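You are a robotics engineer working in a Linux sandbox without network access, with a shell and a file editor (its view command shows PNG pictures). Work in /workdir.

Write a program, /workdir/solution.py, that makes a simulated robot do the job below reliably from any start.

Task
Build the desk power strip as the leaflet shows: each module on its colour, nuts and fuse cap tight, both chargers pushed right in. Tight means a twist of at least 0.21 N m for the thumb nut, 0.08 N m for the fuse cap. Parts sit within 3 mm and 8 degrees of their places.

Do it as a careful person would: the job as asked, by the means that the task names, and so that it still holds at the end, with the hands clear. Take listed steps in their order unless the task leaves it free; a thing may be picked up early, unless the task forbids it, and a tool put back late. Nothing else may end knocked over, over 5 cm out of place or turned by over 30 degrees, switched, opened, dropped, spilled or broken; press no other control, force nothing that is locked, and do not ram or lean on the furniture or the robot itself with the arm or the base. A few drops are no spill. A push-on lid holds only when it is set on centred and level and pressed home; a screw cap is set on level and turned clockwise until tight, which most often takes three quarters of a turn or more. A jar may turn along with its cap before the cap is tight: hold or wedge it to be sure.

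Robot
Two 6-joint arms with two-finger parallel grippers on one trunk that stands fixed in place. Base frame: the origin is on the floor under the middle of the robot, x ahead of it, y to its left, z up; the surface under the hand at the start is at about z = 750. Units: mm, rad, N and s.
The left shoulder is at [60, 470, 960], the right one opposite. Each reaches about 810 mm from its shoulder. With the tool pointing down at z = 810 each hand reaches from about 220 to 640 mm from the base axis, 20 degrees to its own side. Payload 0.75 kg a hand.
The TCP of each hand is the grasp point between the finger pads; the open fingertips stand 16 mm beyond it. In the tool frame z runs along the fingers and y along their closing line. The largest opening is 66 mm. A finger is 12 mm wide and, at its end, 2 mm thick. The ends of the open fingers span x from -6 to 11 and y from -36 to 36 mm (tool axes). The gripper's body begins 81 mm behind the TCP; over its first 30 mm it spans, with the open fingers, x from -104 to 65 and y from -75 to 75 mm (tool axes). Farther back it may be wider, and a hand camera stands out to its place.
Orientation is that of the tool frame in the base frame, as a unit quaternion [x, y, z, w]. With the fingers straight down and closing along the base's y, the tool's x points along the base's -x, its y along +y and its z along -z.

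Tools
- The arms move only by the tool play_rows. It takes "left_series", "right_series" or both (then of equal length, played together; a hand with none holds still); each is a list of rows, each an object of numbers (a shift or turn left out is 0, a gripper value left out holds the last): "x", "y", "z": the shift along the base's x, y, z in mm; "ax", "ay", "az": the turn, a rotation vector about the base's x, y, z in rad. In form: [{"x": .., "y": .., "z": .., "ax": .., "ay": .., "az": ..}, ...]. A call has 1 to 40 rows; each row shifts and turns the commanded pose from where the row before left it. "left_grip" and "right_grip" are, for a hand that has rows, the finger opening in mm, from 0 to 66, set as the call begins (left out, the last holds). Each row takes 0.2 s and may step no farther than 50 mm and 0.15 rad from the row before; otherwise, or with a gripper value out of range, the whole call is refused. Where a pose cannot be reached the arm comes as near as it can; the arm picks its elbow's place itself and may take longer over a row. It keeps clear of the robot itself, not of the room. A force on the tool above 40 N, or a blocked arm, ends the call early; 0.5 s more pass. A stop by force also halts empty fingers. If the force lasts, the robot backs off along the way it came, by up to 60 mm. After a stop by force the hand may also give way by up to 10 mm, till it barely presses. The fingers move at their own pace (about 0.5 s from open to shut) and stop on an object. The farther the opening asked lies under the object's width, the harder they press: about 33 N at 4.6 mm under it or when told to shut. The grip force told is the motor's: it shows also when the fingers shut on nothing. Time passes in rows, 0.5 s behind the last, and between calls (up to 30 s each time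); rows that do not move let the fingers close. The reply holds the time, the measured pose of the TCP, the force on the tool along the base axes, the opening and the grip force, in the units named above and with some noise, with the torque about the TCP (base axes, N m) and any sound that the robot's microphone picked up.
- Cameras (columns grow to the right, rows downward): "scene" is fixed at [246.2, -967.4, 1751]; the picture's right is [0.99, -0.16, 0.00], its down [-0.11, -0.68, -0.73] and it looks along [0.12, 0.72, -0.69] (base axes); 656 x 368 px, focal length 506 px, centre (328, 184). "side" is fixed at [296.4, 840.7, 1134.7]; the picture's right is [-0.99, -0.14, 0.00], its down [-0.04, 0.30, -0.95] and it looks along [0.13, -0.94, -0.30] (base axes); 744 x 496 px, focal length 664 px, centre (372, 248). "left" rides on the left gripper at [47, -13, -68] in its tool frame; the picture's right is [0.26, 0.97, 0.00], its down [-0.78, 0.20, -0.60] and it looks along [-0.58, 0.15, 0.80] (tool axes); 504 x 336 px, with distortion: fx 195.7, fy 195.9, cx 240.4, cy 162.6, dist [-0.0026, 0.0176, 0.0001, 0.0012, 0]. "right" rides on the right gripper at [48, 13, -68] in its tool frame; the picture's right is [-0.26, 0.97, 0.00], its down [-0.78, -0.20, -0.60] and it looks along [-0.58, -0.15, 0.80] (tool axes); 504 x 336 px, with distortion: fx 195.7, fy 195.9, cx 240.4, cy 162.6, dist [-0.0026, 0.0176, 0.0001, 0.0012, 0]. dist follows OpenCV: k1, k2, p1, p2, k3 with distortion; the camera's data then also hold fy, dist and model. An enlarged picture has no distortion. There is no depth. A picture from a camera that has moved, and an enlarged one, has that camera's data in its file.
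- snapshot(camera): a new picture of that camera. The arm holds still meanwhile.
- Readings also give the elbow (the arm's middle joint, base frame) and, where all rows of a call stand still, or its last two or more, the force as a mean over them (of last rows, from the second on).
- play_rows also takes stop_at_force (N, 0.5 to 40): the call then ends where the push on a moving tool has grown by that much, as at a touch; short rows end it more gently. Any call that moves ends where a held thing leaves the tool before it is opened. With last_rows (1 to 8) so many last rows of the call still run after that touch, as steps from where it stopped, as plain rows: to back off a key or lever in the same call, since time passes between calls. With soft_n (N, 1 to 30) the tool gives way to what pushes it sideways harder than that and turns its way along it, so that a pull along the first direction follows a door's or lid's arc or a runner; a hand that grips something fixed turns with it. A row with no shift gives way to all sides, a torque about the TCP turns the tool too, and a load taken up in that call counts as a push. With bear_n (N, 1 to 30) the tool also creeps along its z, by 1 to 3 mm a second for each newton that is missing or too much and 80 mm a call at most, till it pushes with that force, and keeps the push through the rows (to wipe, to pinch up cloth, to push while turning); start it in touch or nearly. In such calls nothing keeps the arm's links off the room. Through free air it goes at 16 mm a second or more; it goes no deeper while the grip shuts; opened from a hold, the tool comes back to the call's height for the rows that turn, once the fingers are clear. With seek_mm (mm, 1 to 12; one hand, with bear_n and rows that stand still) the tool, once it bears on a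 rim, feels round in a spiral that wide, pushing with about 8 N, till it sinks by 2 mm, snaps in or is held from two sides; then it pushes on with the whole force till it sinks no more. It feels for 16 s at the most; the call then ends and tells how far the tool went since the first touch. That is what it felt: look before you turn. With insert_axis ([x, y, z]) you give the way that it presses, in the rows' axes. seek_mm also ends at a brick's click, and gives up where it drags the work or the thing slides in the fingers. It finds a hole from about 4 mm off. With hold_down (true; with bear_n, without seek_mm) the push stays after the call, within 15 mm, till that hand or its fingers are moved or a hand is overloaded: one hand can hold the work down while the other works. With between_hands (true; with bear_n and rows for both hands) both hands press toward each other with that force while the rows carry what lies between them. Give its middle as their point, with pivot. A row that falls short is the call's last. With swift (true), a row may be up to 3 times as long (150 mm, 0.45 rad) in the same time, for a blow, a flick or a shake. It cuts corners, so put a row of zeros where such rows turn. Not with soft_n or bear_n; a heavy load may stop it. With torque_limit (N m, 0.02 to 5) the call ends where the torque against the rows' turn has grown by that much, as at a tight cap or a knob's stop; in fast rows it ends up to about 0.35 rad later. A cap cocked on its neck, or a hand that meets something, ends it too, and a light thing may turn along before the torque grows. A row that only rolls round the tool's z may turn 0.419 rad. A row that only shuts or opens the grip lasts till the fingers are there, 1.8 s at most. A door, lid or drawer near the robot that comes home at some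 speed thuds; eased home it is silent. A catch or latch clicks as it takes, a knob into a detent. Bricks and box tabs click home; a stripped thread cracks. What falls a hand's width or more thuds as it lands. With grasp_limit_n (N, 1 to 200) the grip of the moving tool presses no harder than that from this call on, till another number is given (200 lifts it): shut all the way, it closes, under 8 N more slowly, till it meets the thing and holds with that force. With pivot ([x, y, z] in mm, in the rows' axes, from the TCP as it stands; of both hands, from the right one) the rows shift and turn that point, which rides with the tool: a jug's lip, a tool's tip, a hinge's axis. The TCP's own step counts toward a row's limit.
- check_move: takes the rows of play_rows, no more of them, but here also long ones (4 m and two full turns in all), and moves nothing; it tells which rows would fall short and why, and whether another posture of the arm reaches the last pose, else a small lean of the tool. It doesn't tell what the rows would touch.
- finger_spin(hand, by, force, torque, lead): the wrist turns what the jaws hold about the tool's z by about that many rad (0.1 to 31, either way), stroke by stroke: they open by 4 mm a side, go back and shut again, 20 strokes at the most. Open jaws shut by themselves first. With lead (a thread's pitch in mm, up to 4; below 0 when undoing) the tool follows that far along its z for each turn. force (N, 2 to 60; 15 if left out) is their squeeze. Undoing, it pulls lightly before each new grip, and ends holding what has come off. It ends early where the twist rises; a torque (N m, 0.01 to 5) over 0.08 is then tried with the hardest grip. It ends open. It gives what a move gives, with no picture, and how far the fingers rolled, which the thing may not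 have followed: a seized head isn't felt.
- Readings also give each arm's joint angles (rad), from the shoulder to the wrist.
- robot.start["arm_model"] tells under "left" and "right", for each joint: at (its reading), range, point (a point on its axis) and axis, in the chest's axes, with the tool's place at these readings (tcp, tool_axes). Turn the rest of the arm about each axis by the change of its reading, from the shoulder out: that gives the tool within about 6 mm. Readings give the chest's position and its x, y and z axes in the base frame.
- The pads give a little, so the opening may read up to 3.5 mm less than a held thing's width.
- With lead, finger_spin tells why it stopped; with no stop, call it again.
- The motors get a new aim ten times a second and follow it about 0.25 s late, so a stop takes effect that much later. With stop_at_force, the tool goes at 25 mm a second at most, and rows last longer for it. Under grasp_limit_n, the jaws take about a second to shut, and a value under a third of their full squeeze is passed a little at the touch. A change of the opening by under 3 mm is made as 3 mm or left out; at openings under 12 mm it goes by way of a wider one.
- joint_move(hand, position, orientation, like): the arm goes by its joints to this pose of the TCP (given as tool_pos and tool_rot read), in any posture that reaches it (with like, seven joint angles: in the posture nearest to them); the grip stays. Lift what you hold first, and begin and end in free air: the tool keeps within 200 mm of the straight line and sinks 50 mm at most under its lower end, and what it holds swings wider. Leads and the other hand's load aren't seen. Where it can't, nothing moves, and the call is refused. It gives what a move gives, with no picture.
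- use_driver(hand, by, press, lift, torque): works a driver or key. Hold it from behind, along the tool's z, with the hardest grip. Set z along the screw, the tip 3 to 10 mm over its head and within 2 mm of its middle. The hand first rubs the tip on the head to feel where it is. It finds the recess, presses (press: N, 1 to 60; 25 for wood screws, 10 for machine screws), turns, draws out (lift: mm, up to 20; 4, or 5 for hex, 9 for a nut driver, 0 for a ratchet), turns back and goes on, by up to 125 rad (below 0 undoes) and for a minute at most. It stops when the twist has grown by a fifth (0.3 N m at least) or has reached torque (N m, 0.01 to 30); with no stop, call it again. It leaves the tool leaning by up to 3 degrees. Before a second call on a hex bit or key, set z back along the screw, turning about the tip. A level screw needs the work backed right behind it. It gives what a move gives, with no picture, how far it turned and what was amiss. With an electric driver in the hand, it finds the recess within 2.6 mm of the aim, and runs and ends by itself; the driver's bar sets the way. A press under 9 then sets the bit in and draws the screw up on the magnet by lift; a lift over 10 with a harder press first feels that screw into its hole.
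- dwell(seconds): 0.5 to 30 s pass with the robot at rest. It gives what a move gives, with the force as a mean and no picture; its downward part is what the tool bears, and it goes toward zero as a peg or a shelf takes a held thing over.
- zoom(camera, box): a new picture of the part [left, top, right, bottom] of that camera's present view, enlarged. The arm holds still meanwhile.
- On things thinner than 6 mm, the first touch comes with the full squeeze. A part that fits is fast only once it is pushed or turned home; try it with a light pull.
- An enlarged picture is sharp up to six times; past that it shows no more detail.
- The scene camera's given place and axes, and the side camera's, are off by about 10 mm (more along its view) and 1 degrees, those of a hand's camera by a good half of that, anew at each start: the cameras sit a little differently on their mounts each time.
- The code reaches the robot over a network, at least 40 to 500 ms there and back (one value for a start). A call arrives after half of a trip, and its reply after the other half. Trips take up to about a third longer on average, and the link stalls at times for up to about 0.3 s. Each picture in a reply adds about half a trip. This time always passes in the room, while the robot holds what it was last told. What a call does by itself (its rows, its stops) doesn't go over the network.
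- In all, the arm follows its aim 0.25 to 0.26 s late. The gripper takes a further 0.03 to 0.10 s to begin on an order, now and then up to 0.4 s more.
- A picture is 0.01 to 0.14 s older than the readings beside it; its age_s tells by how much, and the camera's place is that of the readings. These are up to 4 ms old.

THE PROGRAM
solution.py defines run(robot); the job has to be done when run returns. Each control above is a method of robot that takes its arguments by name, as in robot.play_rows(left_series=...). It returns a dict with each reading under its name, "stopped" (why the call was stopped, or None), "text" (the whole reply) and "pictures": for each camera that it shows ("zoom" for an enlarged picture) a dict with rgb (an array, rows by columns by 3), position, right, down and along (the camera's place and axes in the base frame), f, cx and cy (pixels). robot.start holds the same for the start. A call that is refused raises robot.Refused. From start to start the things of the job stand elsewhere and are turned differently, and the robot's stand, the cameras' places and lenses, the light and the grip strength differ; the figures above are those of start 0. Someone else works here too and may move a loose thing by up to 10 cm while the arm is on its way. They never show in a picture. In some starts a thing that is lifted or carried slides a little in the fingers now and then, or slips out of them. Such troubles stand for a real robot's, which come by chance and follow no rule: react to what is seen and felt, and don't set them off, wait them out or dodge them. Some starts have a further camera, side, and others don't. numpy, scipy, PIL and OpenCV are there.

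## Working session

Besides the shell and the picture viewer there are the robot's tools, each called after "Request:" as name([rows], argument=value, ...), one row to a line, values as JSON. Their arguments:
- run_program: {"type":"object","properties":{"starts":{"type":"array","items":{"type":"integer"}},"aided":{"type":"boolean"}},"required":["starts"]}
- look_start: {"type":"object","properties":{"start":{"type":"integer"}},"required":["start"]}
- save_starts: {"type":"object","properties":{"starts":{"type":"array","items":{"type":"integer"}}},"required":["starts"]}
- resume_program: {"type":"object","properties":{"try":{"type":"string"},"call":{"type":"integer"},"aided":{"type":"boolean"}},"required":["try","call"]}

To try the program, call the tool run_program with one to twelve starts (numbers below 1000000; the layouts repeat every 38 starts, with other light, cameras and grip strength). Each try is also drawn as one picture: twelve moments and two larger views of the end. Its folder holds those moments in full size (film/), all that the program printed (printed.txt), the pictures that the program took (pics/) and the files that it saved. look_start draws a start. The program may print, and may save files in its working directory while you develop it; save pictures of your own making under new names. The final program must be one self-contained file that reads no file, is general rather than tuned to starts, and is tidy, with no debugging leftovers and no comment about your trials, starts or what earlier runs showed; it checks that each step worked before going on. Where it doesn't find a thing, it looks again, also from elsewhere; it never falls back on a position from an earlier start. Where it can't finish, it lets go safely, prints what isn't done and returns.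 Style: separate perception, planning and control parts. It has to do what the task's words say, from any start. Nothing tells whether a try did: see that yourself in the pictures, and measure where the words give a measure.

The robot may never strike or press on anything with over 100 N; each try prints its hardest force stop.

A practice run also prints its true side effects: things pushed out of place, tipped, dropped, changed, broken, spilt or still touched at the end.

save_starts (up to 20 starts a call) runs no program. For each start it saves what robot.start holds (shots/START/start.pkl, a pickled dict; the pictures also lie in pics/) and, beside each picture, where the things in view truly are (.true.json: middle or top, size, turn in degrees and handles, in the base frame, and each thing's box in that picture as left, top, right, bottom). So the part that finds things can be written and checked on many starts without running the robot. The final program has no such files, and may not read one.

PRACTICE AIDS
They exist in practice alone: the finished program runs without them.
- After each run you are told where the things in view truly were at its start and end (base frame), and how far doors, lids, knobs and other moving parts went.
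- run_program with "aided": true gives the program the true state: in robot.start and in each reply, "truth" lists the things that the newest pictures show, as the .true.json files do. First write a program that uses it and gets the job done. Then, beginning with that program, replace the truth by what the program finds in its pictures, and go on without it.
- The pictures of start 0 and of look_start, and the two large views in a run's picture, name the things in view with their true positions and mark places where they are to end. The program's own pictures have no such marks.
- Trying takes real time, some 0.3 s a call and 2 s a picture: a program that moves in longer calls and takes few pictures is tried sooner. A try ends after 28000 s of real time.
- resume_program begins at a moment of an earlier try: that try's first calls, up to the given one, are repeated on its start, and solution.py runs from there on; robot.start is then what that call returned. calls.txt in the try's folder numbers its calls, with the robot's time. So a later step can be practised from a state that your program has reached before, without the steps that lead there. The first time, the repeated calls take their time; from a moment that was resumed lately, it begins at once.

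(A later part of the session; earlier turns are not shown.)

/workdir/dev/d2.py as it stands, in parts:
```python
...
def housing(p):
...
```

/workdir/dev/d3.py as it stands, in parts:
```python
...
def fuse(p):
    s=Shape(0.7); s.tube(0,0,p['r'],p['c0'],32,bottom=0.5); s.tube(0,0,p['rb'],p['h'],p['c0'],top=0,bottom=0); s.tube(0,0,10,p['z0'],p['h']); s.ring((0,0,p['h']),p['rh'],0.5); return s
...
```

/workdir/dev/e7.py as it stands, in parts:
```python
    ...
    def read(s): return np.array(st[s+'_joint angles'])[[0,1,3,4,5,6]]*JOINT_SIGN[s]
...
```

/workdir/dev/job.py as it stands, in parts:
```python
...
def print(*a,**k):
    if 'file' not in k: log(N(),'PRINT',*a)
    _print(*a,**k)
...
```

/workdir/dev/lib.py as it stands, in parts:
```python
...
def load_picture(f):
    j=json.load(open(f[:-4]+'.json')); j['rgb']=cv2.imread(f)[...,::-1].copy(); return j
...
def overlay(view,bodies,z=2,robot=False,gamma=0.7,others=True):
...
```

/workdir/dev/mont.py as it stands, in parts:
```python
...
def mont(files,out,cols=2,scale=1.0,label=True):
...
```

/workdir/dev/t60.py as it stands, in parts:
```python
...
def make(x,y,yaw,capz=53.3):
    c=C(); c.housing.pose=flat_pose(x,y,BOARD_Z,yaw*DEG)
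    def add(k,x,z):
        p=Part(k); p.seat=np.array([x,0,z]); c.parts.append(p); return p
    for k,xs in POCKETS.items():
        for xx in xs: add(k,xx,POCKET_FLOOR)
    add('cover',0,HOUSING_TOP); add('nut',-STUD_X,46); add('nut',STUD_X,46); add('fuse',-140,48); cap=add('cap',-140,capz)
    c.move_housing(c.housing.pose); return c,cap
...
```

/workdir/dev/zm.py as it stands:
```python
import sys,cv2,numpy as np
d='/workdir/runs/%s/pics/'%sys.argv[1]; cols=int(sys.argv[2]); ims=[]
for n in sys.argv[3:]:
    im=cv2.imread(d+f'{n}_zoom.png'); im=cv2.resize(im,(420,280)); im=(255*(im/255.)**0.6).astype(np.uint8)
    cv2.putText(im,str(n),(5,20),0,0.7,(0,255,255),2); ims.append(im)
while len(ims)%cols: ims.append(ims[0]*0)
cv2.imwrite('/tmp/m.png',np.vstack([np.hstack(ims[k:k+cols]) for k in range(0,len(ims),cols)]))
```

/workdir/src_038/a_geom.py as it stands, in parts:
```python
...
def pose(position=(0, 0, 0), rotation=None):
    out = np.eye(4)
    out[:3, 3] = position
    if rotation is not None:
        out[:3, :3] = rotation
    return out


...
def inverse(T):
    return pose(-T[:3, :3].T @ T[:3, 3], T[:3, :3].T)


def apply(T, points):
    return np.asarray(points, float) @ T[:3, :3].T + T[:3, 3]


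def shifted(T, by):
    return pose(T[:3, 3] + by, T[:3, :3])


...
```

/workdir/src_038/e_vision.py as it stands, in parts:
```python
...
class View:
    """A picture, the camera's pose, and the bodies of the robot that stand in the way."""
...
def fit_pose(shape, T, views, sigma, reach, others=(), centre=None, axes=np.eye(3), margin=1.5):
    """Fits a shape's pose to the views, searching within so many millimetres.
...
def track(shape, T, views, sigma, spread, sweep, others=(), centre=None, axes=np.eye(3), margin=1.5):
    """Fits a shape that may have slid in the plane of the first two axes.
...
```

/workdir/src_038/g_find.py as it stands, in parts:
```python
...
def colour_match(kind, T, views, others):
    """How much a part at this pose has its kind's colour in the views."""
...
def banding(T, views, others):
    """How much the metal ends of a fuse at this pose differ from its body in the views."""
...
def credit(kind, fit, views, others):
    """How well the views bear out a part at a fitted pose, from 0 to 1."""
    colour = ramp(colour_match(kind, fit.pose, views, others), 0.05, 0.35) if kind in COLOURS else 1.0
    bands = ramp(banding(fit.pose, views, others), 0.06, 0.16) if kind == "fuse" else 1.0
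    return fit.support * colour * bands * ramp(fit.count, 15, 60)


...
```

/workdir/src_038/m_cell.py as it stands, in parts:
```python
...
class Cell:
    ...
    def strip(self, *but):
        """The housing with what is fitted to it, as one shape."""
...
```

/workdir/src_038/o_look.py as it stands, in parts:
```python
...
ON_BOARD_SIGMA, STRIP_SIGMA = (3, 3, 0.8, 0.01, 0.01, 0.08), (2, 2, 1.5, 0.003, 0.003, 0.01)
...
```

Request:
run_program(starts=[175,181,183,187,188,189,190,194,196,201,204,217])

```text
start 175: the program ran to its end; ended at 1588 s after 806 calls; force stops 0; side effects: none; picture: runs/038_start175/film.png
truly, at the start (base frame, mm): strip housing middle [539.0, 48.0, 788.0], turned -90.0 degrees; fuse module middle [502.0, 322.0, 780.0], turned 3.0 degrees; switch module middle [340.0, -66.0, 774.0], turned 64.0 degrees; socket module middle [576.0, 436.0, 773.0], turned -21.0 degrees; socket module middle [366.0, 171.0, 773.0], turned 31.0 degrees; charging module middle [652.0, 327.0, 773.0], turned -169.0 degrees; network module middle [459.0, 450.0, 772.0], turned 138.0 degrees; cover frame middle [634.0, 45.0, 762.0], turned -90.0 degrees; fuse middle [515.0, -226.0, 772.0], turned -90.0 degrees; thumb nut middle [370.0, 271.0, 764.0], turned 81.0 degrees; phone charger middle [600.0, -225.0, 785.0], turned -90.0 degrees; thumb nut middle [425.0, -100.0, 764.0], turned -30.0 degrees; phone charger middle [575.0, -375.0, 763.0], turned 58.0 degrees; fuse cap middle [473.0, -350.0, 769.0], turned 68.0 degrees; green parts board middle [504.0, 44.0, 761.0], turned -90.0 degrees
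truly, at the end (base frame, mm): strip housing middle [541.0, 49.0, 788.0], turned -90.0 degrees; fuse module middle [540.0, 185.0, 794.0], turned -90.0 degrees; switch module middle [541.0, 129.0, 788.0], turned 90.0 degrees; socket module middle [542.0, 17.0, 787.0], turned -90.0 degrees; socket module middle [541.0, 73.0, 787.0], turned -90.0 degrees; charging module middle [542.0, -39.0, 787.0], turned 90.0 degrees; network module middle [542.0, -95.0, 787.0], turned -90.0 degrees; cover frame middle [542.0, 44.0, 796.0], turned -90.0 degrees; fuse middle [540.0, 185.0, 820.0], turned 111.0 degrees; thumb nut middle [540.0, 241.0, 810.0], turned 14.0 degrees; phone charger middle [542.0, 18.0, 818.0], turned -90.0 degrees; thumb nut middle [542.0, -149.0, 810.0], turned -95.0 degrees; phone charger middle [542.0, 73.0, 818.0], turned -90.0 degrees; fuse cap middle [540.0, 185.0, 823.0], turned 51.0 degrees; cloth middle [621.0, -686.0, 752.0], its own corners [[490.0, -490.0, 751.0], [540.0, -504.0, 751.0], [844.0, -711.0, 751.0], [831.0, -628.0, 751.0]], 54% lying open
truly, parts that move: spray trigger turns from 0 (shut) to 19 (open) degrees: -0 at the start, -0 to -0 on the way, -0 at the end
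Trying again: the network module is not where it was.
The power strip is built.

start 181: the program ran to its end; ended at 1502 s after 716 calls; force stops 0; side effects: none; picture: runs/038_start181/film.png
truly, at the start (base frame, mm): strip housing middle [386.0, -19.0, 788.0], turned -91.0 degrees; fuse module middle [377.0, 260.0, 780.0], turned -163.0 degrees; switch module middle [281.0, -68.0, 774.0], turned 80.0 degrees; socket module middle [538.0, 348.0, 772.0], turned -46.0 degrees; socket module middle [268.0, 119.0, 773.0], turned -152.0 degrees; charging module middle [505.0, 254.0, 773.0], turned 0.0 degrees; network module middle [370.0, 328.0, 773.0], turned -87.0 degrees; cover frame middle [481.0, -24.0, 762.0], turned -91.0 degrees; fuse middle [355.0, -291.0, 772.0], turned -91.0 degrees; thumb nut middle [327.0, 179.0, 764.0], turned -26.0 degrees; phone charger middle [440.0, -293.0, 785.0], turned -91.0 degrees; thumb nut middle [231.0, -199.0, 764.0], turned -55.0 degrees; phone charger middle [438.0, -368.0, 785.0], turned -91.0 degrees; fuse cap middle [353.0, -366.0, 774.0], turned -91.0 degrees; green parts board middle [351.0, -21.0, 761.0], turned -91.0 degrees; leaflet middle [672.0, 56.0, 883.0], turned -88.0 degrees
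truly, at the end (base frame, mm): strip housing middle [391.0, -18.0, 788.0], turned -91.0 degrees; fuse module middle [394.0, 119.0, 794.0], turned -91.0 degrees; switch module middle [393.0, 63.0, 788.0], turned 89.0 degrees; socket module middle [391.0, -49.0, 787.0], turned -91.0 degrees; socket module middle [392.0, 7.0, 787.0], turned -91.0 degrees; charging module middle [390.0, -105.0, 787.0], turned -91.0 degrees; network module middle [389.0, -161.0, 787.0], turned 89.0 degrees; cover frame middle [392.0, -20.0, 796.0], turned -91.0 degrees; fuse middle [395.0, 119.0, 820.0], turned 153.0 degrees; thumb nut middle [395.0, 173.0, 810.0], turned -90.0 degrees; phone charger middle [392.0, -49.0, 817.0], turned -91.0 degrees; thumb nut middle [387.0, -216.0, 810.0], turned -64.0 degrees; phone charger middle [393.0, 7.0, 817.0], turned -91.0 degrees; fuse cap middle [394.0, 119.0, 823.0], turned 139.0 degrees; cloth middle [471.0, -735.0, 752.0], its own corners [[340.0, -540.0, 751.0], [390.0, -554.0, 751.0], [694.0, -761.0, 751.0], [681.0, -678.0, 751.0]], 54% lying open; spray head middle [716.0, -286.0, 884.0], turned -71.0 degrees
truly, parts that move: spray trigger turns from 0 (shut) to 19 (open) degrees: -0 at the start, -0 to -0 on the way, -0 at the end; spray nozzle turns from 0 (shut) to 90 (open) degrees: 0 at the start, 0 to 0 on the way, 0 at the end
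The power strip is built.

start 183: the program ran to its end; ended at 1611 s after 780 calls; force stops 0; side effects: none; picture: runs/038_start183/film.png
truly, at the start (base frame, mm): strip housing middle [430.0, 91.0, 788.0], turned -90.0 degrees; fuse module middle [358.0, 358.0, 780.0], turned 151.0 degrees; switch module middle [280.0, 26.0, 774.0], turned -90.0 degrees; socket module middle [459.0, 386.0, 773.0], turned -65.0 degrees; socket module middle [276.0, 135.0, 773.0], turned 165.0 degrees; charging module middle [548.0, 351.0, 773.0], turned 48.0 degrees; network module middle [360.0, 437.0, 773.0], turned 163.0 degrees; cover frame middle [525.0, 87.0, 762.0], turned -90.0 degrees; fuse middle [405.0, -183.0, 772.0], turned -90.0 degrees; thumb nut middle [248.0, 335.0, 764.0], turned -117.0 degrees; phone charger middle [488.0, -219.0, 783.0], turned -26.0 degrees; thumb nut middle [237.0, -58.0, 764.0], turned -45.0 degrees; phone charger middle [454.0, -302.0, 769.0], turned -81.0 degrees; fuse cap middle [351.0, -267.0, 769.0], turned 7.0 degrees; green parts board middle [395.0, 87.0, 761.0], turned -90.0 degrees; leaflet middle [736.0, 106.0, 883.0], turned -90.0 degrees
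truly, at the end (base frame, mm): strip housing middle [434.0, 92.0, 788.0], turned -90.0 degrees; fuse module middle [434.0, 229.0, 794.0], turned 90.0 degrees; switch module middle [434.0, 173.0, 788.0], turned -90.0 degrees; socket module middle [434.0, 61.0, 787.0], turned -90.0 degrees; socket module middle [434.0, 117.0, 787.0], turned 90.0 degrees; charging module middle [434.0, 5.0, 787.0], turned -90.0 degrees; network module middle [434.0, -51.0, 787.0], turned -90.0 degrees; cover frame middle [435.0, 89.0, 796.0], turned -90.0 degrees; fuse middle [434.0, 229.0, 820.0], turned 108.0 degrees; thumb nut middle [434.0, 284.0, 810.0], turned -157.0 degrees; phone charger middle [435.0, 61.0, 818.0], turned 90.0 degrees; thumb nut middle [434.0, -106.0, 810.0], turned -118.0 degrees; phone charger middle [434.0, 117.0, 817.0], turned -90.0 degrees; fuse cap middle [434.0, 229.0, 823.0], turned 42.0 degrees; cloth middle [521.0, -635.0, 752.0], its own corners [[391.0, -440.0, 751.0], [440.0, -454.0, 751.0], [745.0, -660.0, 751.0], [731.0, -578.0, 751.0]], 54% lying open
truly, parts that move: spray trigger turns from 0 (shut) to 19 (open) degrees: -0 at the start, -0 to -0 on the way, -0 at the end
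Trying again: the socket module is not where it was.
Trying again: the cap is not in the fingers as it was.
The power strip is built.

start 187: the program ran to its end; ended at 1899 s after 804 calls; force stops 0; side effects: none; picture: runs/038_start187/film.png
truly, at the start (base frame, mm): strip housing middle [540.0, 44.0, 788.0], turned -90.0 degrees; fuse module middle [491.0, 347.0, 780.0], turned 92.0 degrees; switch module middle [345.0, -20.0, 774.0], turned 8.0 degrees; socket module middle [627.0, 448.0, 772.0], turned 30.0 degrees; socket module middle [435.0, 130.0, 773.0], turned -94.0 degrees; charging module middle [637.0, 307.0, 773.0], turned -61.0 degrees; network module middle [470.0, 434.0, 773.0], turned 91.0 degrees; cover frame middle [635.0, 40.0, 762.0], turned -90.0 degrees; fuse middle [515.0, -230.0, 772.0], turned -90.0 degrees; thumb nut middle [391.0, 191.0, 764.0], turned -105.0 degrees; phone charger middle [555.0, -216.0, 769.0], turned 23.0 degrees; thumb nut middle [416.0, -109.0, 764.0], turned -33.0 degrees; phone charger middle [600.0, -305.0, 785.0], turned -90.0 degrees; fuse cap middle [478.0, -341.0, 769.0], turned 47.0 degrees; green parts board middle [505.0, 40.0, 761.0], turned -90.0 degrees
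truly, at the end (base frame, mm): strip housing middle [543.0, 44.0, 788.0], turned -90.0 degrees; fuse module middle [543.0, 181.0, 794.0], turned 90.0 degrees; switch module middle [543.0, 125.0, 788.0], turned 90.0 degrees; socket module middle [544.0, 13.0, 787.0], turned -90.0 degrees; socket module middle [543.0, 68.0, 787.0], turned -90.0 degrees; charging module middle [544.0, -43.0, 787.0], turned -90.0 degrees; network module middle [544.0, -99.0, 787.0], turned -90.0 degrees; cover frame middle [544.0, 41.0, 796.0], turned -90.0 degrees; fuse middle [542.0, 180.0, 820.0], turned -83.0 degrees; thumb nut middle [542.0, 236.0, 810.0], turned -153.0 degrees; phone charger middle [543.0, 69.0, 817.0], turned 90.0 degrees; thumb nut middle [544.0, -154.0, 810.0], turned -109.0 degrees; phone charger middle [545.0, 13.0, 818.0], turned -90.0 degrees; fuse cap middle [543.0, 181.0, 823.0], turned 77.0 degrees; cloth middle [621.0, -685.0, 752.0], its own corners [[491.0, -490.0, 751.0], [540.0, -504.0, 751.0], [845.0, -710.0, 751.0], [831.0, -628.0, 751.0]], 54% lying open
truly, parts that move: spray trigger turns from 0 (shut) to 19 (open) degrees: -0 at the start, -0 to -0 on the way, -0 at the end
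The power strip is built.

start 188: the program ran to its end; ended at 1684 s after 837 calls; force stops 3, the hardest at 40 N; side effects: none; picture: runs/038_start188/film.png
truly, at the start (base frame, mm): strip housing middle [540.0, 54.0, 788.0], turned -90.0 degrees; fuse module middle [532.0, 359.0, 780.0], turned 155.0 degrees; switch module middle [424.0, -57.0, 774.0], turned -154.0 degrees; socket module middle [550.0, 433.0, 773.0], turned -80.0 degrees; socket module middle [402.0, 148.0, 773.0], turned 97.0 degrees; charging module middle [664.0, 340.0, 773.0], turned -64.0 degrees; network module middle [459.0, 416.0, 773.0], turned 97.0 degrees; cover frame middle [635.0, 51.0, 762.0], turned -90.0 degrees; fuse middle [516.0, -220.0, 772.0], turned -90.0 degrees; thumb nut middle [428.0, 290.0, 764.0], turned 132.0 degrees; phone charger middle [601.0, -219.0, 785.0], turned -90.0 degrees; thumb nut middle [359.0, -125.0, 764.0], turned -78.0 degrees; phone charger middle [578.0, -332.0, 769.0], turned -90.0 degrees; fuse cap middle [510.0, -409.0, 763.0], turned 131.0 degrees; green parts board middle [505.0, 50.0, 761.0], turned -90.0 degrees
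truly, at the end (base frame, mm): strip housing middle [540.0, 55.0, 788.0], turned -90.0 degrees; fuse module middle [540.0, 192.0, 794.0], turned 90.0 degrees; switch module middle [540.0, 135.0, 788.0], turned -90.0 degrees; socket module middle [541.0, 24.0, 787.0], turned -90.0 degrees; socket module middle [540.0, 79.0, 787.0], turned -90.0 degrees; charging module middle [541.0, -32.0, 787.0], turned 90.0 degrees; network module middle [541.0, -88.0, 787.0], turned -90.0 degrees; cover frame middle [541.0, 52.0, 796.0], turned -90.0 degrees; fuse middle [539.0, 191.0, 820.0], turned 90.0 degrees; thumb nut middle [539.0, 246.0, 810.0], turned 57.0 degrees; phone charger middle [541.0, 24.0, 817.0], turned -90.0 degrees; thumb nut middle [541.0, -144.0, 810.0], turned -128.0 degrees; phone charger middle [541.0, 79.0, 817.0], turned -90.0 degrees; fuse cap middle [540.0, 192.0, 823.0], turned 173.0 degrees; cloth middle [621.0, -686.0, 752.0], its own corners [[490.0, -490.0, 751.0], [540.0, -504.0, 751.0], [844.0, -711.0, 751.0], [831.0, -628.0, 751.0]], 54% lying open
truly, parts that move: spray trigger turns from 0 (shut) to 19 (open) degrees: -0 at the start, -0 to -0 on the way, -0 at the end
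Trying again: the housing is not where it was.
Trying again: the fingers missed the nut.
The power strip is built.

start 189: the program ran to its end; ended at 1794 s after 790 calls; force stops 0; side effects: none; picture: runs/038_start189/film.png
truly, at the start (base frame, mm): strip housing middle [489.0, -8.0, 788.0], turned -91.0 degrees; fuse module middle [469.0, 259.0, 780.0], turned -95.0 degrees; switch module middle [395.0, -17.0, 774.0], turned 179.0 degrees; socket module middle [518.0, 328.0, 773.0], turned 126.0 degrees; socket module middle [400.0, 97.0, 773.0], turned -64.0 degrees; charging module middle [554.0, 257.0, 773.0], turned -91.0 degrees; network module middle [442.0, 346.0, 773.0], turned -162.0 degrees; cover frame middle [598.0, -17.0, 762.0], turned -89.0 degrees; fuse middle [459.0, -281.0, 772.0], turned -91.0 degrees; thumb nut middle [346.0, 179.0, 764.0], turned -110.0 degrees; phone charger middle [544.0, -283.0, 785.0], turned -91.0 degrees; thumb nut middle [326.0, -140.0, 764.0], turned -126.0 degrees; phone charger middle [482.0, -416.0, 768.0], turned -91.0 degrees; fuse cap middle [421.0, -372.0, 769.0], turned 41.0 degrees; green parts board middle [454.0, -11.0, 761.0], turned -91.0 degrees
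truly, at the end (base frame, mm): strip housing middle [489.0, -7.0, 788.0], turned -91.0 degrees; fuse module middle [491.0, 129.0, 794.0], turned -91.0 degrees; switch module middle [491.0, 73.0, 788.0], turned -91.0 degrees; socket module middle [489.0, -39.0, 787.0], turned 89.0 degrees; socket module middle [490.0, 17.0, 787.0], turned -91.0 degrees; charging module middle [489.0, -95.0, 787.0], turned 89.0 degrees; network module middle [488.0, -151.0, 787.0], turned 89.0 degrees; cover frame middle [491.0, -10.0, 796.0], turned -91.0 degrees; fuse middle [491.0, 130.0, 820.0], turned -24.0 degrees; thumb nut middle [491.0, 184.0, 810.0], turned -139.0 degrees; phone charger middle [489.0, -38.0, 817.0], turned -91.0 degrees; thumb nut middle [488.0, -206.0, 810.0], turned 157.0 degrees; phone charger middle [491.0, 17.0, 818.0], turned 89.0 degrees; fuse cap middle [491.0, 129.0, 823.0], turned 72.0 degrees; cloth middle [571.0, -736.0, 752.0], its own corners [[440.0, -540.0, 751.0], [490.0, -554.0, 751.0], [794.0, -761.0, 751.0], [781.0, -678.0, 751.0]], 54% lying open
truly, parts that move: spray trigger turns from 0 (shut) to 19 (open) degrees: -0 at the start, -0 to -0 on the way, -0 at the end
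The power strip is built.

start 190: the program ran to its end; ended at 1842 s after 795 calls; force stops 0; side effects: none; picture: runs/038_start190/film.png
truly, at the start (base frame, mm): strip housing middle [494.0, -28.0, 788.0], turned -91.0 degrees; fuse module middle [417.0, 320.0, 780.0], turned -107.0 degrees; switch module middle [331.0, -112.0, 774.0], turned 119.0 degrees; socket module middle [604.0, 346.0, 773.0], turned -97.0 degrees; socket module middle [321.0, 108.0, 773.0], turned 169.0 degrees; charging module middle [539.0, 236.0, 773.0], turned -177.0 degrees; network module middle [526.0, 338.0, 773.0], turned -114.0 degrees; cover frame middle [589.0, -33.0, 762.0], turned -91.0 degrees; fuse middle [465.0, -301.0, 772.0], turned -91.0 degrees; thumb nut middle [366.0, 208.0, 764.0], turned 77.0 degrees; phone charger middle [550.0, -302.0, 785.0], turned -91.0 degrees; thumb nut middle [394.0, -150.0, 764.0], turned 79.0 degrees; phone charger middle [549.0, -377.0, 785.0], turned -91.0 degrees; fuse cap middle [440.0, -409.0, 769.0], turned -70.0 degrees; green parts board middle [459.0, -31.0, 761.0], turned -91.0 degrees; leaflet middle [784.0, 38.0, 883.0], turned -92.0 degrees
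truly, at the end (base frame, mm): strip housing middle [500.0, -28.0, 788.0], turned -91.0 degrees; fuse module middle [502.0, 109.0, 794.0], turned -91.0 degrees; switch module middle [501.0, 53.0, 788.0], turned -91.0 degrees; socket module middle [501.0, -3.0, 787.0], turned -91.0 degrees; socket module middle [500.0, -59.0, 787.0], turned 89.0 degrees; charging module middle [499.0, -115.0, 787.0], turned 89.0 degrees; network module middle [498.0, -171.0, 787.0], turned 89.0 degrees; cover frame middle [501.0, -32.0, 796.0], turned -91.0 degrees; fuse middle [502.0, 108.0, 820.0], turned -15.0 degrees; thumb nut middle [503.0, 164.0, 810.0], turned 45.0 degrees; phone charger middle [501.0, -59.0, 817.0], turned -91.0 degrees; thumb nut middle [497.0, -226.0, 810.0], turned 4.0 degrees; phone charger middle [502.0, -3.0, 818.0], turned 89.0 degrees; fuse cap middle [502.0, 109.0, 823.0], turned 47.0 degrees; cloth middle [571.0, -736.0, 752.0], its own corners [[440.0, -540.0, 751.0], [490.0, -554.0, 751.0], [794.0, -761.0, 751.0], [781.0, -678.0, 751.0]], 54% lying open
truly, parts that move: spray trigger turns from 0 (shut) to 19 (open) degrees: -0 at the start, -0 to -0 on the way, -0 at the end
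Trying again: the switch module is not where it was.
The power strip is built.

start 194: the program ran to its end; ended at 3986 s after 1059 calls; force stops 0; side effects: none; picture: runs/038_start194/film.png
truly, at the start (base frame, mm): strip housing middle [438.0, -10.0, 788.0], turned -91.0 degrees; fuse module middle [377.0, 265.0, 780.0], turned 26.0 degrees; switch module middle [303.0, -57.0, 774.0], turned -73.0 degrees; socket module middle [519.0, 345.0, 773.0], turned -152.0 degrees; socket module middle [265.0, 67.0, 773.0], turned -101.0 degrees; charging module middle [468.0, 276.0, 773.0], turned -88.0 degrees; network module middle [433.0, 393.0, 772.0], turned 7.0 degrees; cover frame middle [533.0, -15.0, 762.0], turned -91.0 degrees; fuse middle [409.0, -283.0, 772.0], turned -91.0 degrees; thumb nut middle [300.0, 201.0, 764.0], turned 41.0 degrees; phone charger middle [494.0, -284.0, 785.0], turned -91.0 degrees; thumb nut middle [330.0, -197.0, 764.0], turned -91.0 degrees; phone charger middle [468.0, -409.0, 769.0], turned -90.0 degrees; fuse cap middle [389.0, -351.0, 769.0], turned 0.0 degrees; green parts board middle [403.0, -13.0, 761.0], turned -91.0 degrees
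truly, at the end (base frame, mm): strip housing middle [441.0, -10.0, 788.0], turned -91.0 degrees; fuse module middle [443.0, 126.0, 794.0], turned 89.0 degrees; switch module middle [443.0, 70.0, 788.0], turned -91.0 degrees; socket module middle [442.0, 14.0, 787.0], turned 89.0 degrees; socket module middle [441.0, -42.0, 787.0], turned -91.0 degrees; charging module middle [440.0, -98.0, 787.0], turned -91.0 degrees; network module middle [440.0, -154.0, 787.0], turned -91.0 degrees; cover frame middle [442.0, -15.0, 796.0], turned -91.0 degrees; thumb nut middle [444.0, 181.0, 810.0], turned -9.0 degrees; phone charger middle [497.0, -285.0, 785.0], turned -91.0 degrees; thumb nut middle [439.0, -209.0, 810.0], turned -153.0 degrees; phone charger middle [471.0, -410.0, 769.0], turned -90.0 degrees; fuse cap middle [394.0, -351.0, 769.0], turned 10.0 degrees; cloth middle [521.0, -735.0, 752.0], its own corners [[391.0, -540.0, 751.0], [440.0, -554.0, 751.0], [745.0, -760.0, 751.0], [731.0, -678.0, 751.0]], 54% lying open; paper ball middle [530.0, 811.0, 766.0], turned -90.0 degrees
truly, parts that move: spray trigger turns from 0 (shut) to 19 (open) degrees: -0 at the start, -0 to -0 on the way, -0 at the end; spray nozzle turns from 0 (shut) to 90 (open) degrees: 0 at the start, 0 to 0 on the way, 0 at the end
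Trying again: the fuse does not sit right.
Trying again: the fuse is not to be found.
Trying again: the fuse is not to be found.
Trying again: the fuse is not to be found.
Trying again: the fuse is not to be found.
Giving up: a part is lost.
Not done: cap, charger, charger, fuse.

start 196: the program ran to its end; ended at 1572 s after 799 calls; force stops 0; side effects: none; picture: runs/038_start196/film.png
truly, at the start (base frame, mm): strip housing middle [485.0, 84.0, 788.0], turned -89.0 degrees; fuse module middle [454.0, 350.0, 780.0], turned -93.0 degrees; switch module middle [318.0, -27.0, 774.0], turned -24.0 degrees; socket module middle [624.0, 472.0, 771.0], turned -32.0 degrees; socket module middle [408.0, 147.0, 773.0], turned 156.0 degrees; charging module middle [539.0, 352.0, 773.0], turned -89.0 degrees; network module middle [431.0, 413.0, 773.0], turned 95.0 degrees; cover frame middle [580.0, 83.0, 762.0], turned -89.0 degrees; thumb nut middle [344.0, 323.0, 764.0], turned 122.0 degrees; phone charger middle [551.0, -188.0, 785.0], turned -89.0 degrees; thumb nut middle [320.0, -91.0, 764.0], turned -47.0 degrees; phone charger middle [552.0, -263.0, 785.0], turned -89.0 degrees; fuse cap middle [497.0, -307.0, 769.0], turned 166.0 degrees; green parts board middle [450.0, 80.0, 761.0], turned -89.0 degrees
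truly, at the end (base frame, mm): strip housing middle [489.0, 87.0, 788.0], turned -89.0 degrees; fuse module middle [487.0, 224.0, 794.0], turned -89.0 degrees; switch module middle [488.0, 168.0, 788.0], turned 91.0 degrees; socket module middle [489.0, 56.0, 787.0], turned -89.0 degrees; socket module middle [489.0, 111.0, 787.0], turned 91.0 degrees; charging module middle [490.0, 0.0, 787.0], turned 91.0 degrees; network module middle [491.0, -56.0, 787.0], turned -89.0 degrees; cover frame middle [490.0, 84.0, 796.0], turned -89.0 degrees; fuse middle [486.0, 223.0, 820.0], turned 92.0 degrees; thumb nut middle [486.0, 279.0, 810.0], turned 80.0 degrees; phone charger middle [491.0, 56.0, 818.0], turned -89.0 degrees; thumb nut middle [492.0, -111.0, 810.0], turned -109.0 degrees; phone charger middle [489.0, 111.0, 817.0], turned -89.0 degrees; fuse cap middle [487.0, 224.0, 823.0], turned 62.0 degrees; cloth middle [571.0, -636.0, 752.0], its own corners [[440.0, -440.0, 751.0], [490.0, -454.0, 751.0], [794.0, -661.0, 751.0], [781.0, -578.0, 751.0]], 54% lying open
truly, parts that move: spray trigger turns from 0 (shut) to 19 (open) degrees: -0 at the start, -0 to -0 on the way, -0 at the end
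Trying again: the fingers missed the nut.
The power strip is built.

start 201: the program ran to its end; ended at 1827 s after 837 calls; force stops 0; side effects: none; picture: runs/038_start201/film.png
truly, at the start (base frame, mm): strip housing middle [540.0, 27.0, 788.0], turned -91.0 degrees; fuse module middle [522.0, 294.0, 780.0], turned -95.0 degrees; switch module middle [337.0, -70.0, 774.0], turned -26.0 degrees; socket module middle [595.0, 435.0, 771.0], turned 25.0 degrees; socket module middle [458.0, 89.0, 773.0], turned -113.0 degrees; charging module middle [648.0, 282.0, 773.0], turned -24.0 degrees; network module middle [517.0, 415.0, 773.0], turned -139.0 degrees; cover frame middle [635.0, 21.0, 762.0], turned -91.0 degrees; fuse middle [508.0, -246.0, 772.0], turned -91.0 degrees; thumb nut middle [409.0, 215.0, 764.0], turned -25.0 degrees; phone charger middle [593.0, -248.0, 785.0], turned -91.0 degrees; thumb nut middle [440.0, -89.0, 764.0], turned -3.0 degrees; phone charger middle [591.0, -323.0, 785.0], turned -91.0 degrees; fuse cap middle [472.0, -313.0, 769.0], turned 36.0 degrees; green parts board middle [505.0, 24.0, 761.0], turned -91.0 degrees
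truly, at the end (base frame, mm): strip housing middle [547.0, 26.0, 788.0], turned -91.0 degrees; fuse module middle [550.0, 162.0, 794.0], turned -92.0 degrees; switch module middle [549.0, 106.0, 788.0], turned -91.0 degrees; socket module middle [546.0, -5.0, 787.0], turned 89.0 degrees; socket module middle [548.0, 50.0, 787.0], turned -92.0 degrees; charging module middle [545.0, -62.0, 787.0], turned -91.0 degrees; network module middle [543.0, -117.0, 787.0], turned 89.0 degrees; cover frame middle [548.0, 22.0, 796.0], turned -91.0 degrees; fuse middle [551.0, 162.0, 820.0], turned 23.0 degrees; thumb nut middle [552.0, 218.0, 810.0], turned -52.0 degrees; phone charger middle [546.0, -5.0, 817.0], turned -91.0 degrees; thumb nut middle [542.0, -172.0, 810.0], turned -88.0 degrees; phone charger middle [548.0, 50.0, 817.0], turned 88.0 degrees; fuse cap middle [550.0, 162.0, 823.0], turned 79.0 degrees; cloth middle [621.0, -686.0, 752.0], its own corners [[490.0, -490.0, 751.0], [540.0, -504.0, 751.0], [844.0, -711.0, 751.0], [831.0, -628.0, 751.0]], 54% lying open
truly, parts that move: spray trigger turns from 0 (shut) to 19 (open) degrees: -0 at the start, -0 to -0 on the way, -0 at the end
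The power strip is built.

start 204: the program ran to its end; ended at 1821 s after 883 calls; force stops 0; side effects: none; picture: runs/038_start204/film.png
truly, at the start (base frame, mm): strip housing middle [544.0, 51.0, 788.0], turned -89.0 degrees; fuse module middle [473.0, 328.0, 780.0], turned -142.0 degrees; switch module middle [360.0, -70.0, 774.0], turned 26.0 degrees; socket module middle [672.0, 352.0, 773.0], turned 95.0 degrees; socket module middle [379.0, 146.0, 773.0], turned -91.0 degrees; charging module middle [548.0, 327.0, 773.0], turned 63.0 degrees; network module middle [518.0, 416.0, 773.0], turned -98.0 degrees; cover frame middle [639.0, 48.0, 762.0], turned -89.0 degrees; fuse middle [523.0, -223.0, 772.0], turned -89.0 degrees; thumb nut middle [443.0, 266.0, 764.0], turned -69.0 degrees; phone charger middle [608.0, -222.0, 785.0], turned -89.0 degrees; thumb nut middle [428.0, -101.0, 764.0], turned -141.0 degrees; phone charger middle [617.0, -341.0, 769.0], turned -66.0 degrees; fuse cap middle [542.0, -303.0, 769.0], turned -61.0 degrees; green parts board middle [509.0, 47.0, 761.0], turned -89.0 degrees
truly, at the end (base frame, mm): strip housing middle [545.0, 53.0, 788.0], turned -89.0 degrees; fuse module middle [543.0, 190.0, 794.0], turned -89.0 degrees; switch module middle [544.0, 134.0, 788.0], turned 91.0 degrees; socket module middle [546.0, 22.0, 787.0], turned 91.0 degrees; socket module middle [545.0, 77.0, 787.0], turned 91.0 degrees; charging module middle [547.0, -34.0, 787.0], turned -89.0 degrees; network module middle [548.0, -90.0, 787.0], turned 91.0 degrees; cover frame middle [546.0, 49.0, 796.0], turned -89.0 degrees; fuse middle [543.0, 189.0, 820.0], turned 92.0 degrees; thumb nut middle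 [541.0, 245.0, 810.0], turned -96.0 degrees; phone charger middle [547.0, 22.0, 818.0], turned -89.0 degrees; thumb nut middle [549.0, -145.0, 810.0], turned 113.0 degrees; phone charger middle [545.0, 77.0, 817.0], turned 91.0 degrees; fuse cap middle [543.0, 190.0, 823.0], turned 42.0 degrees; cloth middle [621.0, -686.0, 752.0], its own corners [[490.0, -490.0, 751.0], [540.0, -504.0, 751.0], [844.0, -711.0, 751.0], [831.0, -628.0, 751.0]], 54% lying open
truly, parts that move: spray trigger turns from 0 (shut) to 19 (open) degrees: -0 at the start, -0 to -0 on the way, -0 at the end
The power strip is built.

start 217: the program ran to its end; ended at 1909 s after 1016 calls; force stops 0; side effects: none; picture: runs/038_start217/film.png
truly, at the start (base frame, mm): strip housing middle [533.0, -104.0, 788.0], turned -91.0 degrees; fuse module middle [458.0, 172.0, 780.0], turned 163.0 degrees; switch module middle [365.0, -169.0, 774.0], turned 5.0 degrees; socket module middle [663.0, 228.0, 773.0], turned -76.0 degrees; socket module middle [402.0, -65.0, 773.0], turned -123.0 degrees; charging module middle [598.0, 161.0, 773.0], turned -91.0 degrees; network module middle [514.0, 243.0, 773.0], turned -87.0 degrees; cover frame middle [628.0, -110.0, 762.0], turned -91.0 degrees; fuse middle [503.0, -377.0, 772.0], turned -91.0 degrees; thumb nut middle [362.0, 47.0, 764.0], turned -31.0 degrees; phone charger middle [588.0, -379.0, 785.0], turned -91.0 degrees; thumb nut middle [357.0, -253.0, 764.0], turned -180.0 degrees; phone charger middle [544.0, -512.0, 768.0], turned -91.0 degrees; fuse cap middle [458.0, -483.0, 769.0], turned 54.0 degrees; green parts board middle [498.0, -107.0, 761.0], turned -91.0 degrees
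truly, at the end (base frame, mm): strip housing middle [539.0, -104.0, 788.0], turned -91.0 degrees; fuse module middle [542.0, 32.0, 794.0], turned 88.0 degrees; switch module middle [541.0, -24.0, 788.0], turned 89.0 degrees; socket module middle [540.0, -80.0, 787.0], turned -91.0 degrees; socket module middle [538.0, -136.0, 787.0], turned -91.0 degrees; charging module middle [537.0, -192.0, 787.0], turned -91.0 degrees; network module middle [536.0, -248.0, 787.0], turned -91.0 degrees; cover frame middle [540.0, -109.0, 796.0], turned -91.0 degrees; fuse middle [542.0, 31.0, 820.0], turned 142.0 degrees; thumb nut middle [534.0, -303.0, 810.0], turned -63.0 degrees; phone charger middle [539.0, -136.0, 818.0], turned -91.0 degrees; thumb nut middle [543.0, 87.0, 810.0], turned -179.0 degrees; phone charger middle [540.0, -80.0, 817.0], turned -91.0 degrees; fuse cap middle [542.0, 32.0, 823.0], turned 60.0 degrees
truly, parts that move: spray trigger turns from 0 (shut) to 19 (open) degrees: -0 at the start, -0 to -0 on the way, -0 at the end; spray nozzle turns from 0 (shut) to 90 (open) degrees: 0 at the start, 0 to 0 on the way, 0 at the end
The power strip is built.
```

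```bash
cd /workdir; ls runs/038_start194/pics | grep png | sort -n | awk -F_ '$1>500 && $1<700' | tr '\n' ' '
```

```text
534_zoom.png 561_zoom.png 602_zoom.png 606_zoom.png 608_zoom.png 614_zoom.png 617_zoom.png 620_zoom.png 622_zoom.png 624_zoom.png 631_zoom.png 635_zoom.png 636_zoom.png 639_zoom.png 640_zoom.png 642_zoom.png 643_zoom.png 649_zoom.png 650_zoom.png 655_zoom.png 659_zoom.png 661_zoom.png 663_zoom.png 667_zoom.png 670_zoom.png 673_zoom.png 675_zoom.png 677_zoom.png 679_zoom.png 682_zoom.png 684_zoom.png 686_zoom.png 688_zoom.png 690_zoom.png 692_zoom.png 694_zoom.png 696_zoom.png 699_zoom.png 
```

View /workdir/runs/038_start194/film.png

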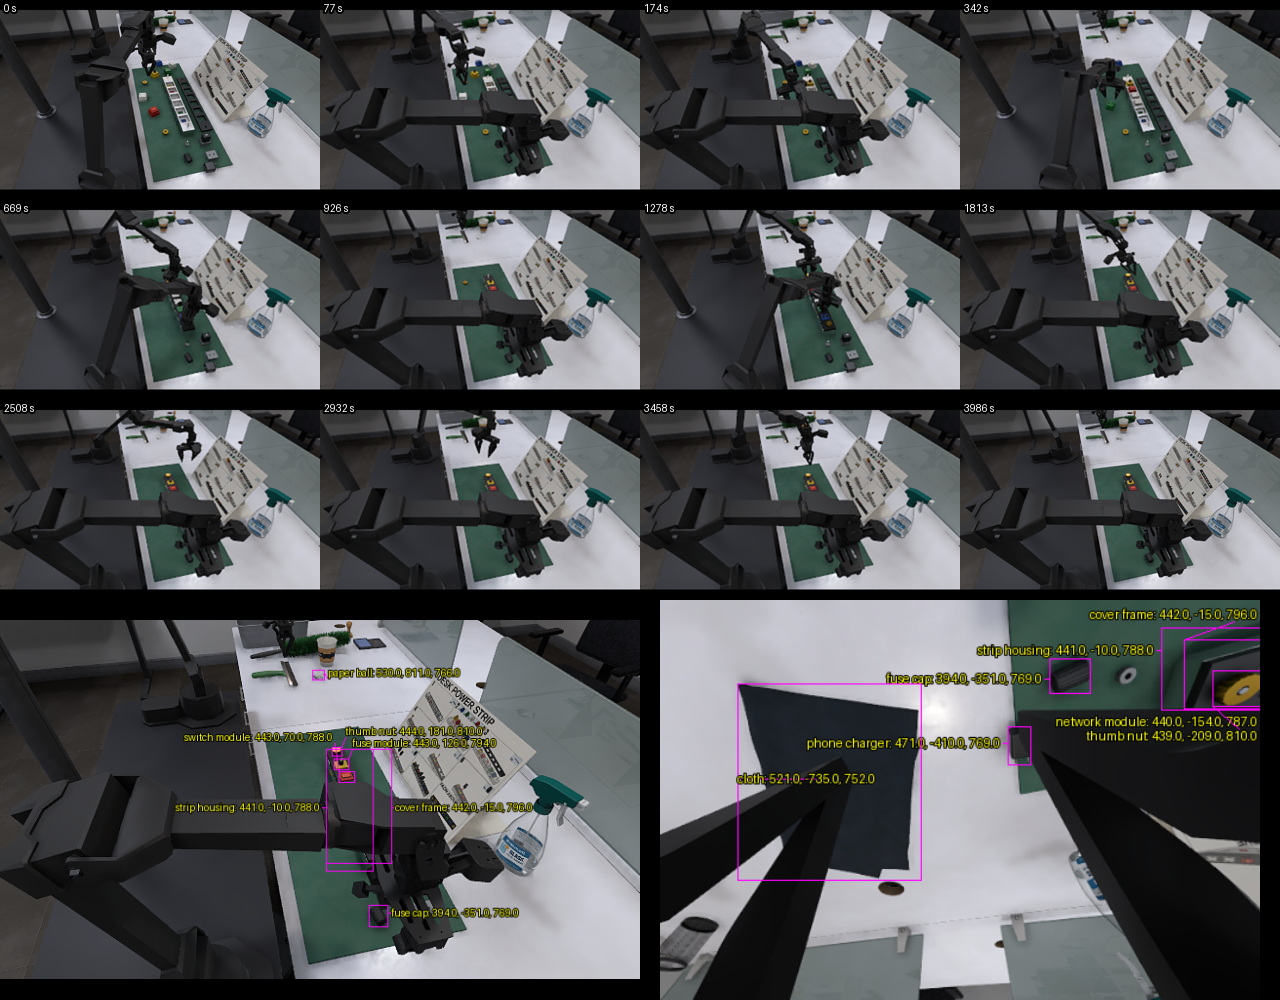

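```bash
cd /workdir; python3 dev/zm.py 038_start194 4 635 636 642 643 649 650 655 659 661 663 667 670 673 675 677 679
```

```text
(no output)
```

View /tmp/m.png

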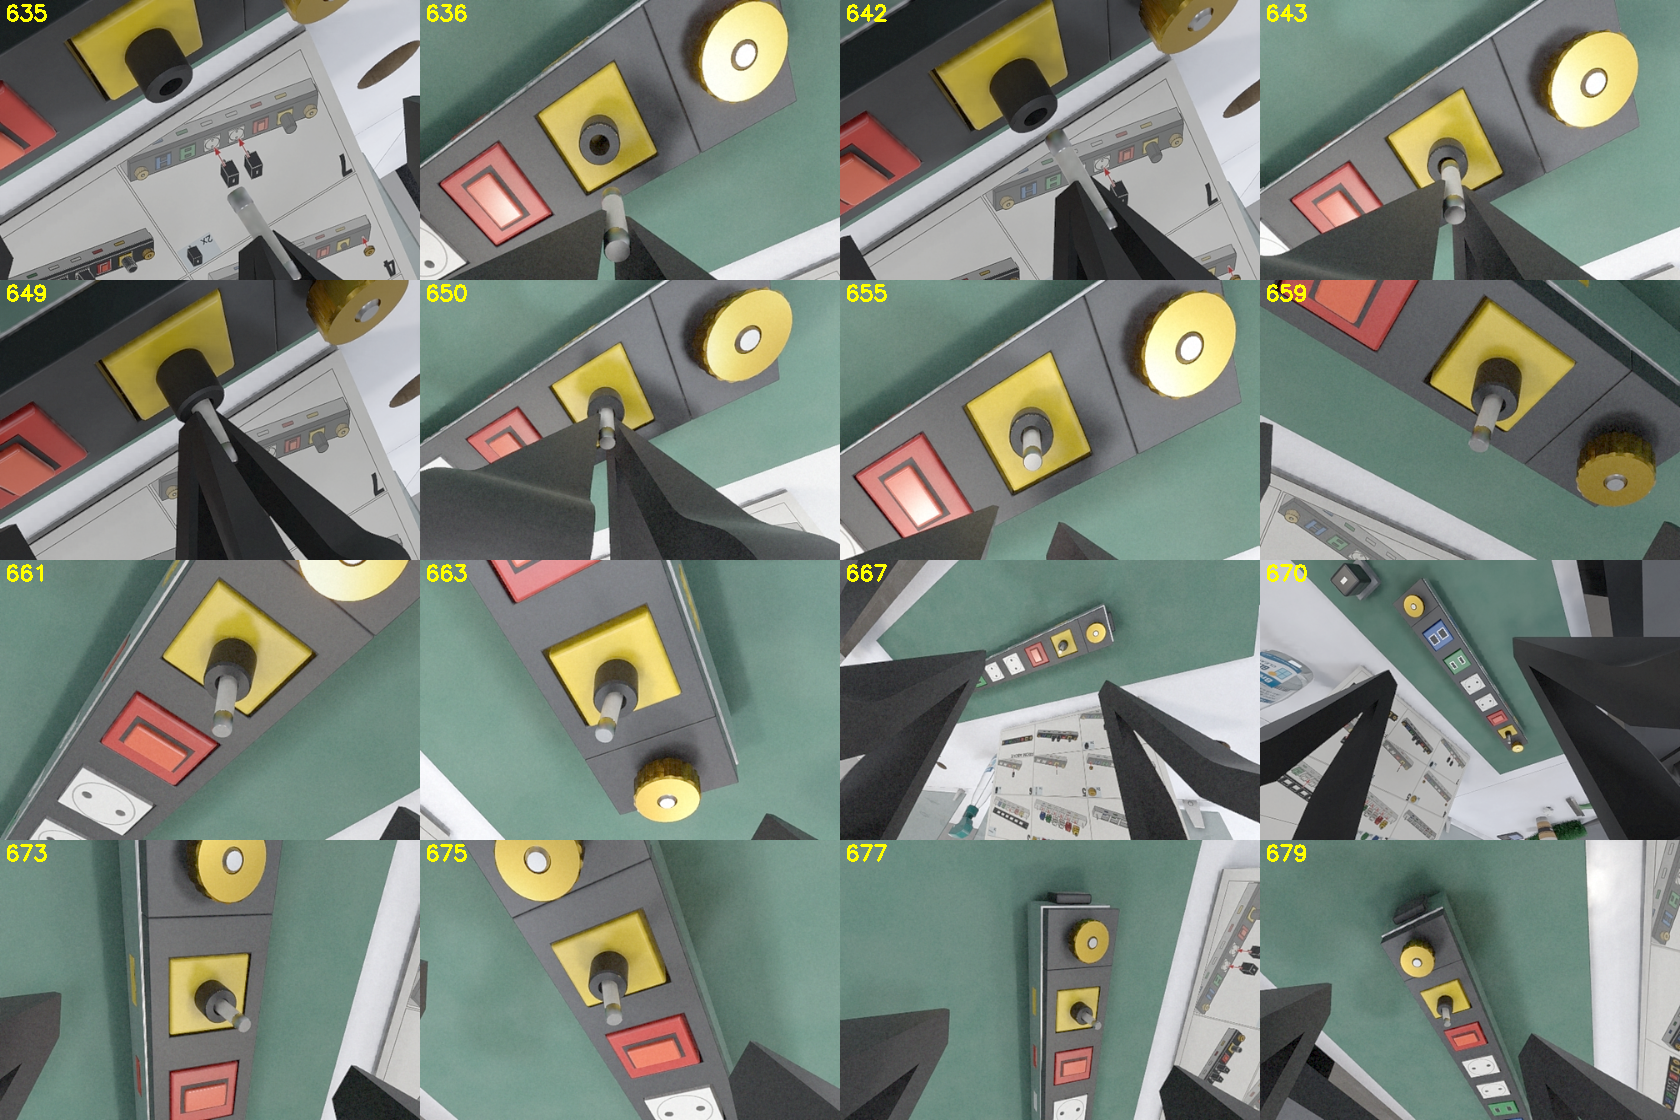

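```bash
cd /workdir; export OMP_NUM_THREADS=1; cat > dev/t61.py <<'EOF'
__name__='x'
exec(open('/workdir/dev/t60.py').read())
ims=[]
def test(run,ns,x,y,yaw,present=True):
  for n in ns:
    v=View(load_picture(f'runs/{run}/pics/{n}_zoom.png'),'left')
    c,cap=make(x,y,yaw); c.parts.remove(cap); fuse=c.parts[-1]
    best=None
    for dx in (-20,0,20):
      for dy in (-20,0,20):
        f=track(c.strip(fuse),shifted(c.housing.pose,np.array([dx,dy,0.])),[v],(10,10,6,.05,.05,.08),16,0.1,[],(-140,0,45))
        if best is None or f.support*min(1,f.count/150)>best.support*min(1,best.count/150): best=f
    v.pose=c.housing.pose@inverse(best.pose)@v.pose
    fs=track(c.strip(fuse),c.housing.pose,[v],STRIP_SIGMA,14,0.04,[fuse.body],(-140,0,45))
    others=[(c.strip(fuse),fs.pose)]
    fit=fit_pose(fuse.shape,fs.pose@pose(fuse.seat),[v],(0.6,0.6,1,0.004,0.004,0.01),2,others)
    print(run,n,'strip %.2f'%fs.support,'fuse sup %.2f'%fit.support,fit.count,'colour %.2f'%colour_match('fuse',fit.pose,[v],others),'band %.3f'%banding(fit.pose,[v],others),'credit %.2f'%credit('fuse',fit,[v],others),(apply(inverse(fs.pose),fit.pose[:3,3])-fuse.seat).round(1),flush=True)
    ims.append(overlay(v,[(fuse.shape,fit.pose)]+others,1))
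test('038_start194',(655,659,661,663,673,675),442,-14.5,-90.7)
mont(ims,'/tmp/m.png',3)
EOF
time python3 dev/t61.py; grep -h -A1 -E "sight_fitted fuse [lr] " runs/03[2-7]_*/dev.txt | grep -E "sight_fitted fuse [lr] |banding" | awk '/sight_fitted/{for(i=1;i<=NF;i++) if($i=="sup") printf "\n%s/%s", $(i+1), $(i+2)} /banding/{printf " b%s", $3}' | sort | tr '\n' ';' | cut -c1-1500
```

```text
038_start194 655 strip 0.67 fuse sup 0.63 78 colour 0.30 band 0.024 credit 0.00 [ 0.4  1.  -2. ]
038_start194 659 strip 0.68 fuse sup 0.44 86 colour 0.94 band 0.573 credit 0.44 [1.2 1.  0.9]
038_start194 661 strip 0.69 fuse sup 0.43 84 colour 0.82 band 0.158 credit 0.42 [-0.5  1.1 -0.4]
038_start194 663 strip 0.71 fuse sup 0.29 86 colour 0.94 band 0.475 credit 0.29 [0.4 1.4 0.5]
038_start194 673 strip 0.65 fuse sup 0.72 82 colour 0.56 band 0.038 credit 0.00 [ 0.1  0.2 -0.8]
038_start194 675 strip 0.70 fuse sup 0.40 83 colour 0.61 band 0.468 credit 0.40 [ 0.3  0.9 -0.7]
;0.13/45 b0.20;0.22/21 b0.20;0.25/10 b0.20;0.39/84 b0.33;0.52/88 b0.49;0.66/28 b0.20;0.67/82 b0.41;0.67/82 b0.43;0.68/80 b0.48;0.68/82 b0.04;0.69/80 b0.03;0.77/83 b0.51;0.78/80 b0.49;0.78/82 b0.49;0.78/83 b0.53;0.79/76 b0.33;0.79/80 b0.41;0.79/80 b0.56;0.79/82 b0.44;0.79/82 b0.46;0.79/83 b0.43;0.79/84 b0.51;0.80/85 b0.39;0.80/85 b0.39;0.81/82 b0.44;0.81/85 b0.39;0.81/85 b0.42;0.82/81 b0.38;0.82/84 b0.48;0.82/85 b0.39;0.83/81 b0.44;0.83/82 b0.49;0.83/84 b0.37;0.83/84 b0.49;0.84/82 b0.36;0.84/82 b0.47;0.84/82 b0.51;0.84/82 b0.51;0.84/82 b0.56;0.84/85 b0.54;0.85/41 b0.20;0.85/67 b0.20;0.85/82 b0.46;0.85/82 b0.50;0.85/85 b0.37;0.85/86 b0.45;0.86/80 b0.49;0.86/82 b0.50;0.86/83 b0.54;0.86/85 b0.49;0.87/85 b0.33;0.89/73 b0.48;
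real	0m9.786s
user	0m9.024s
sys	0m0.703s
```

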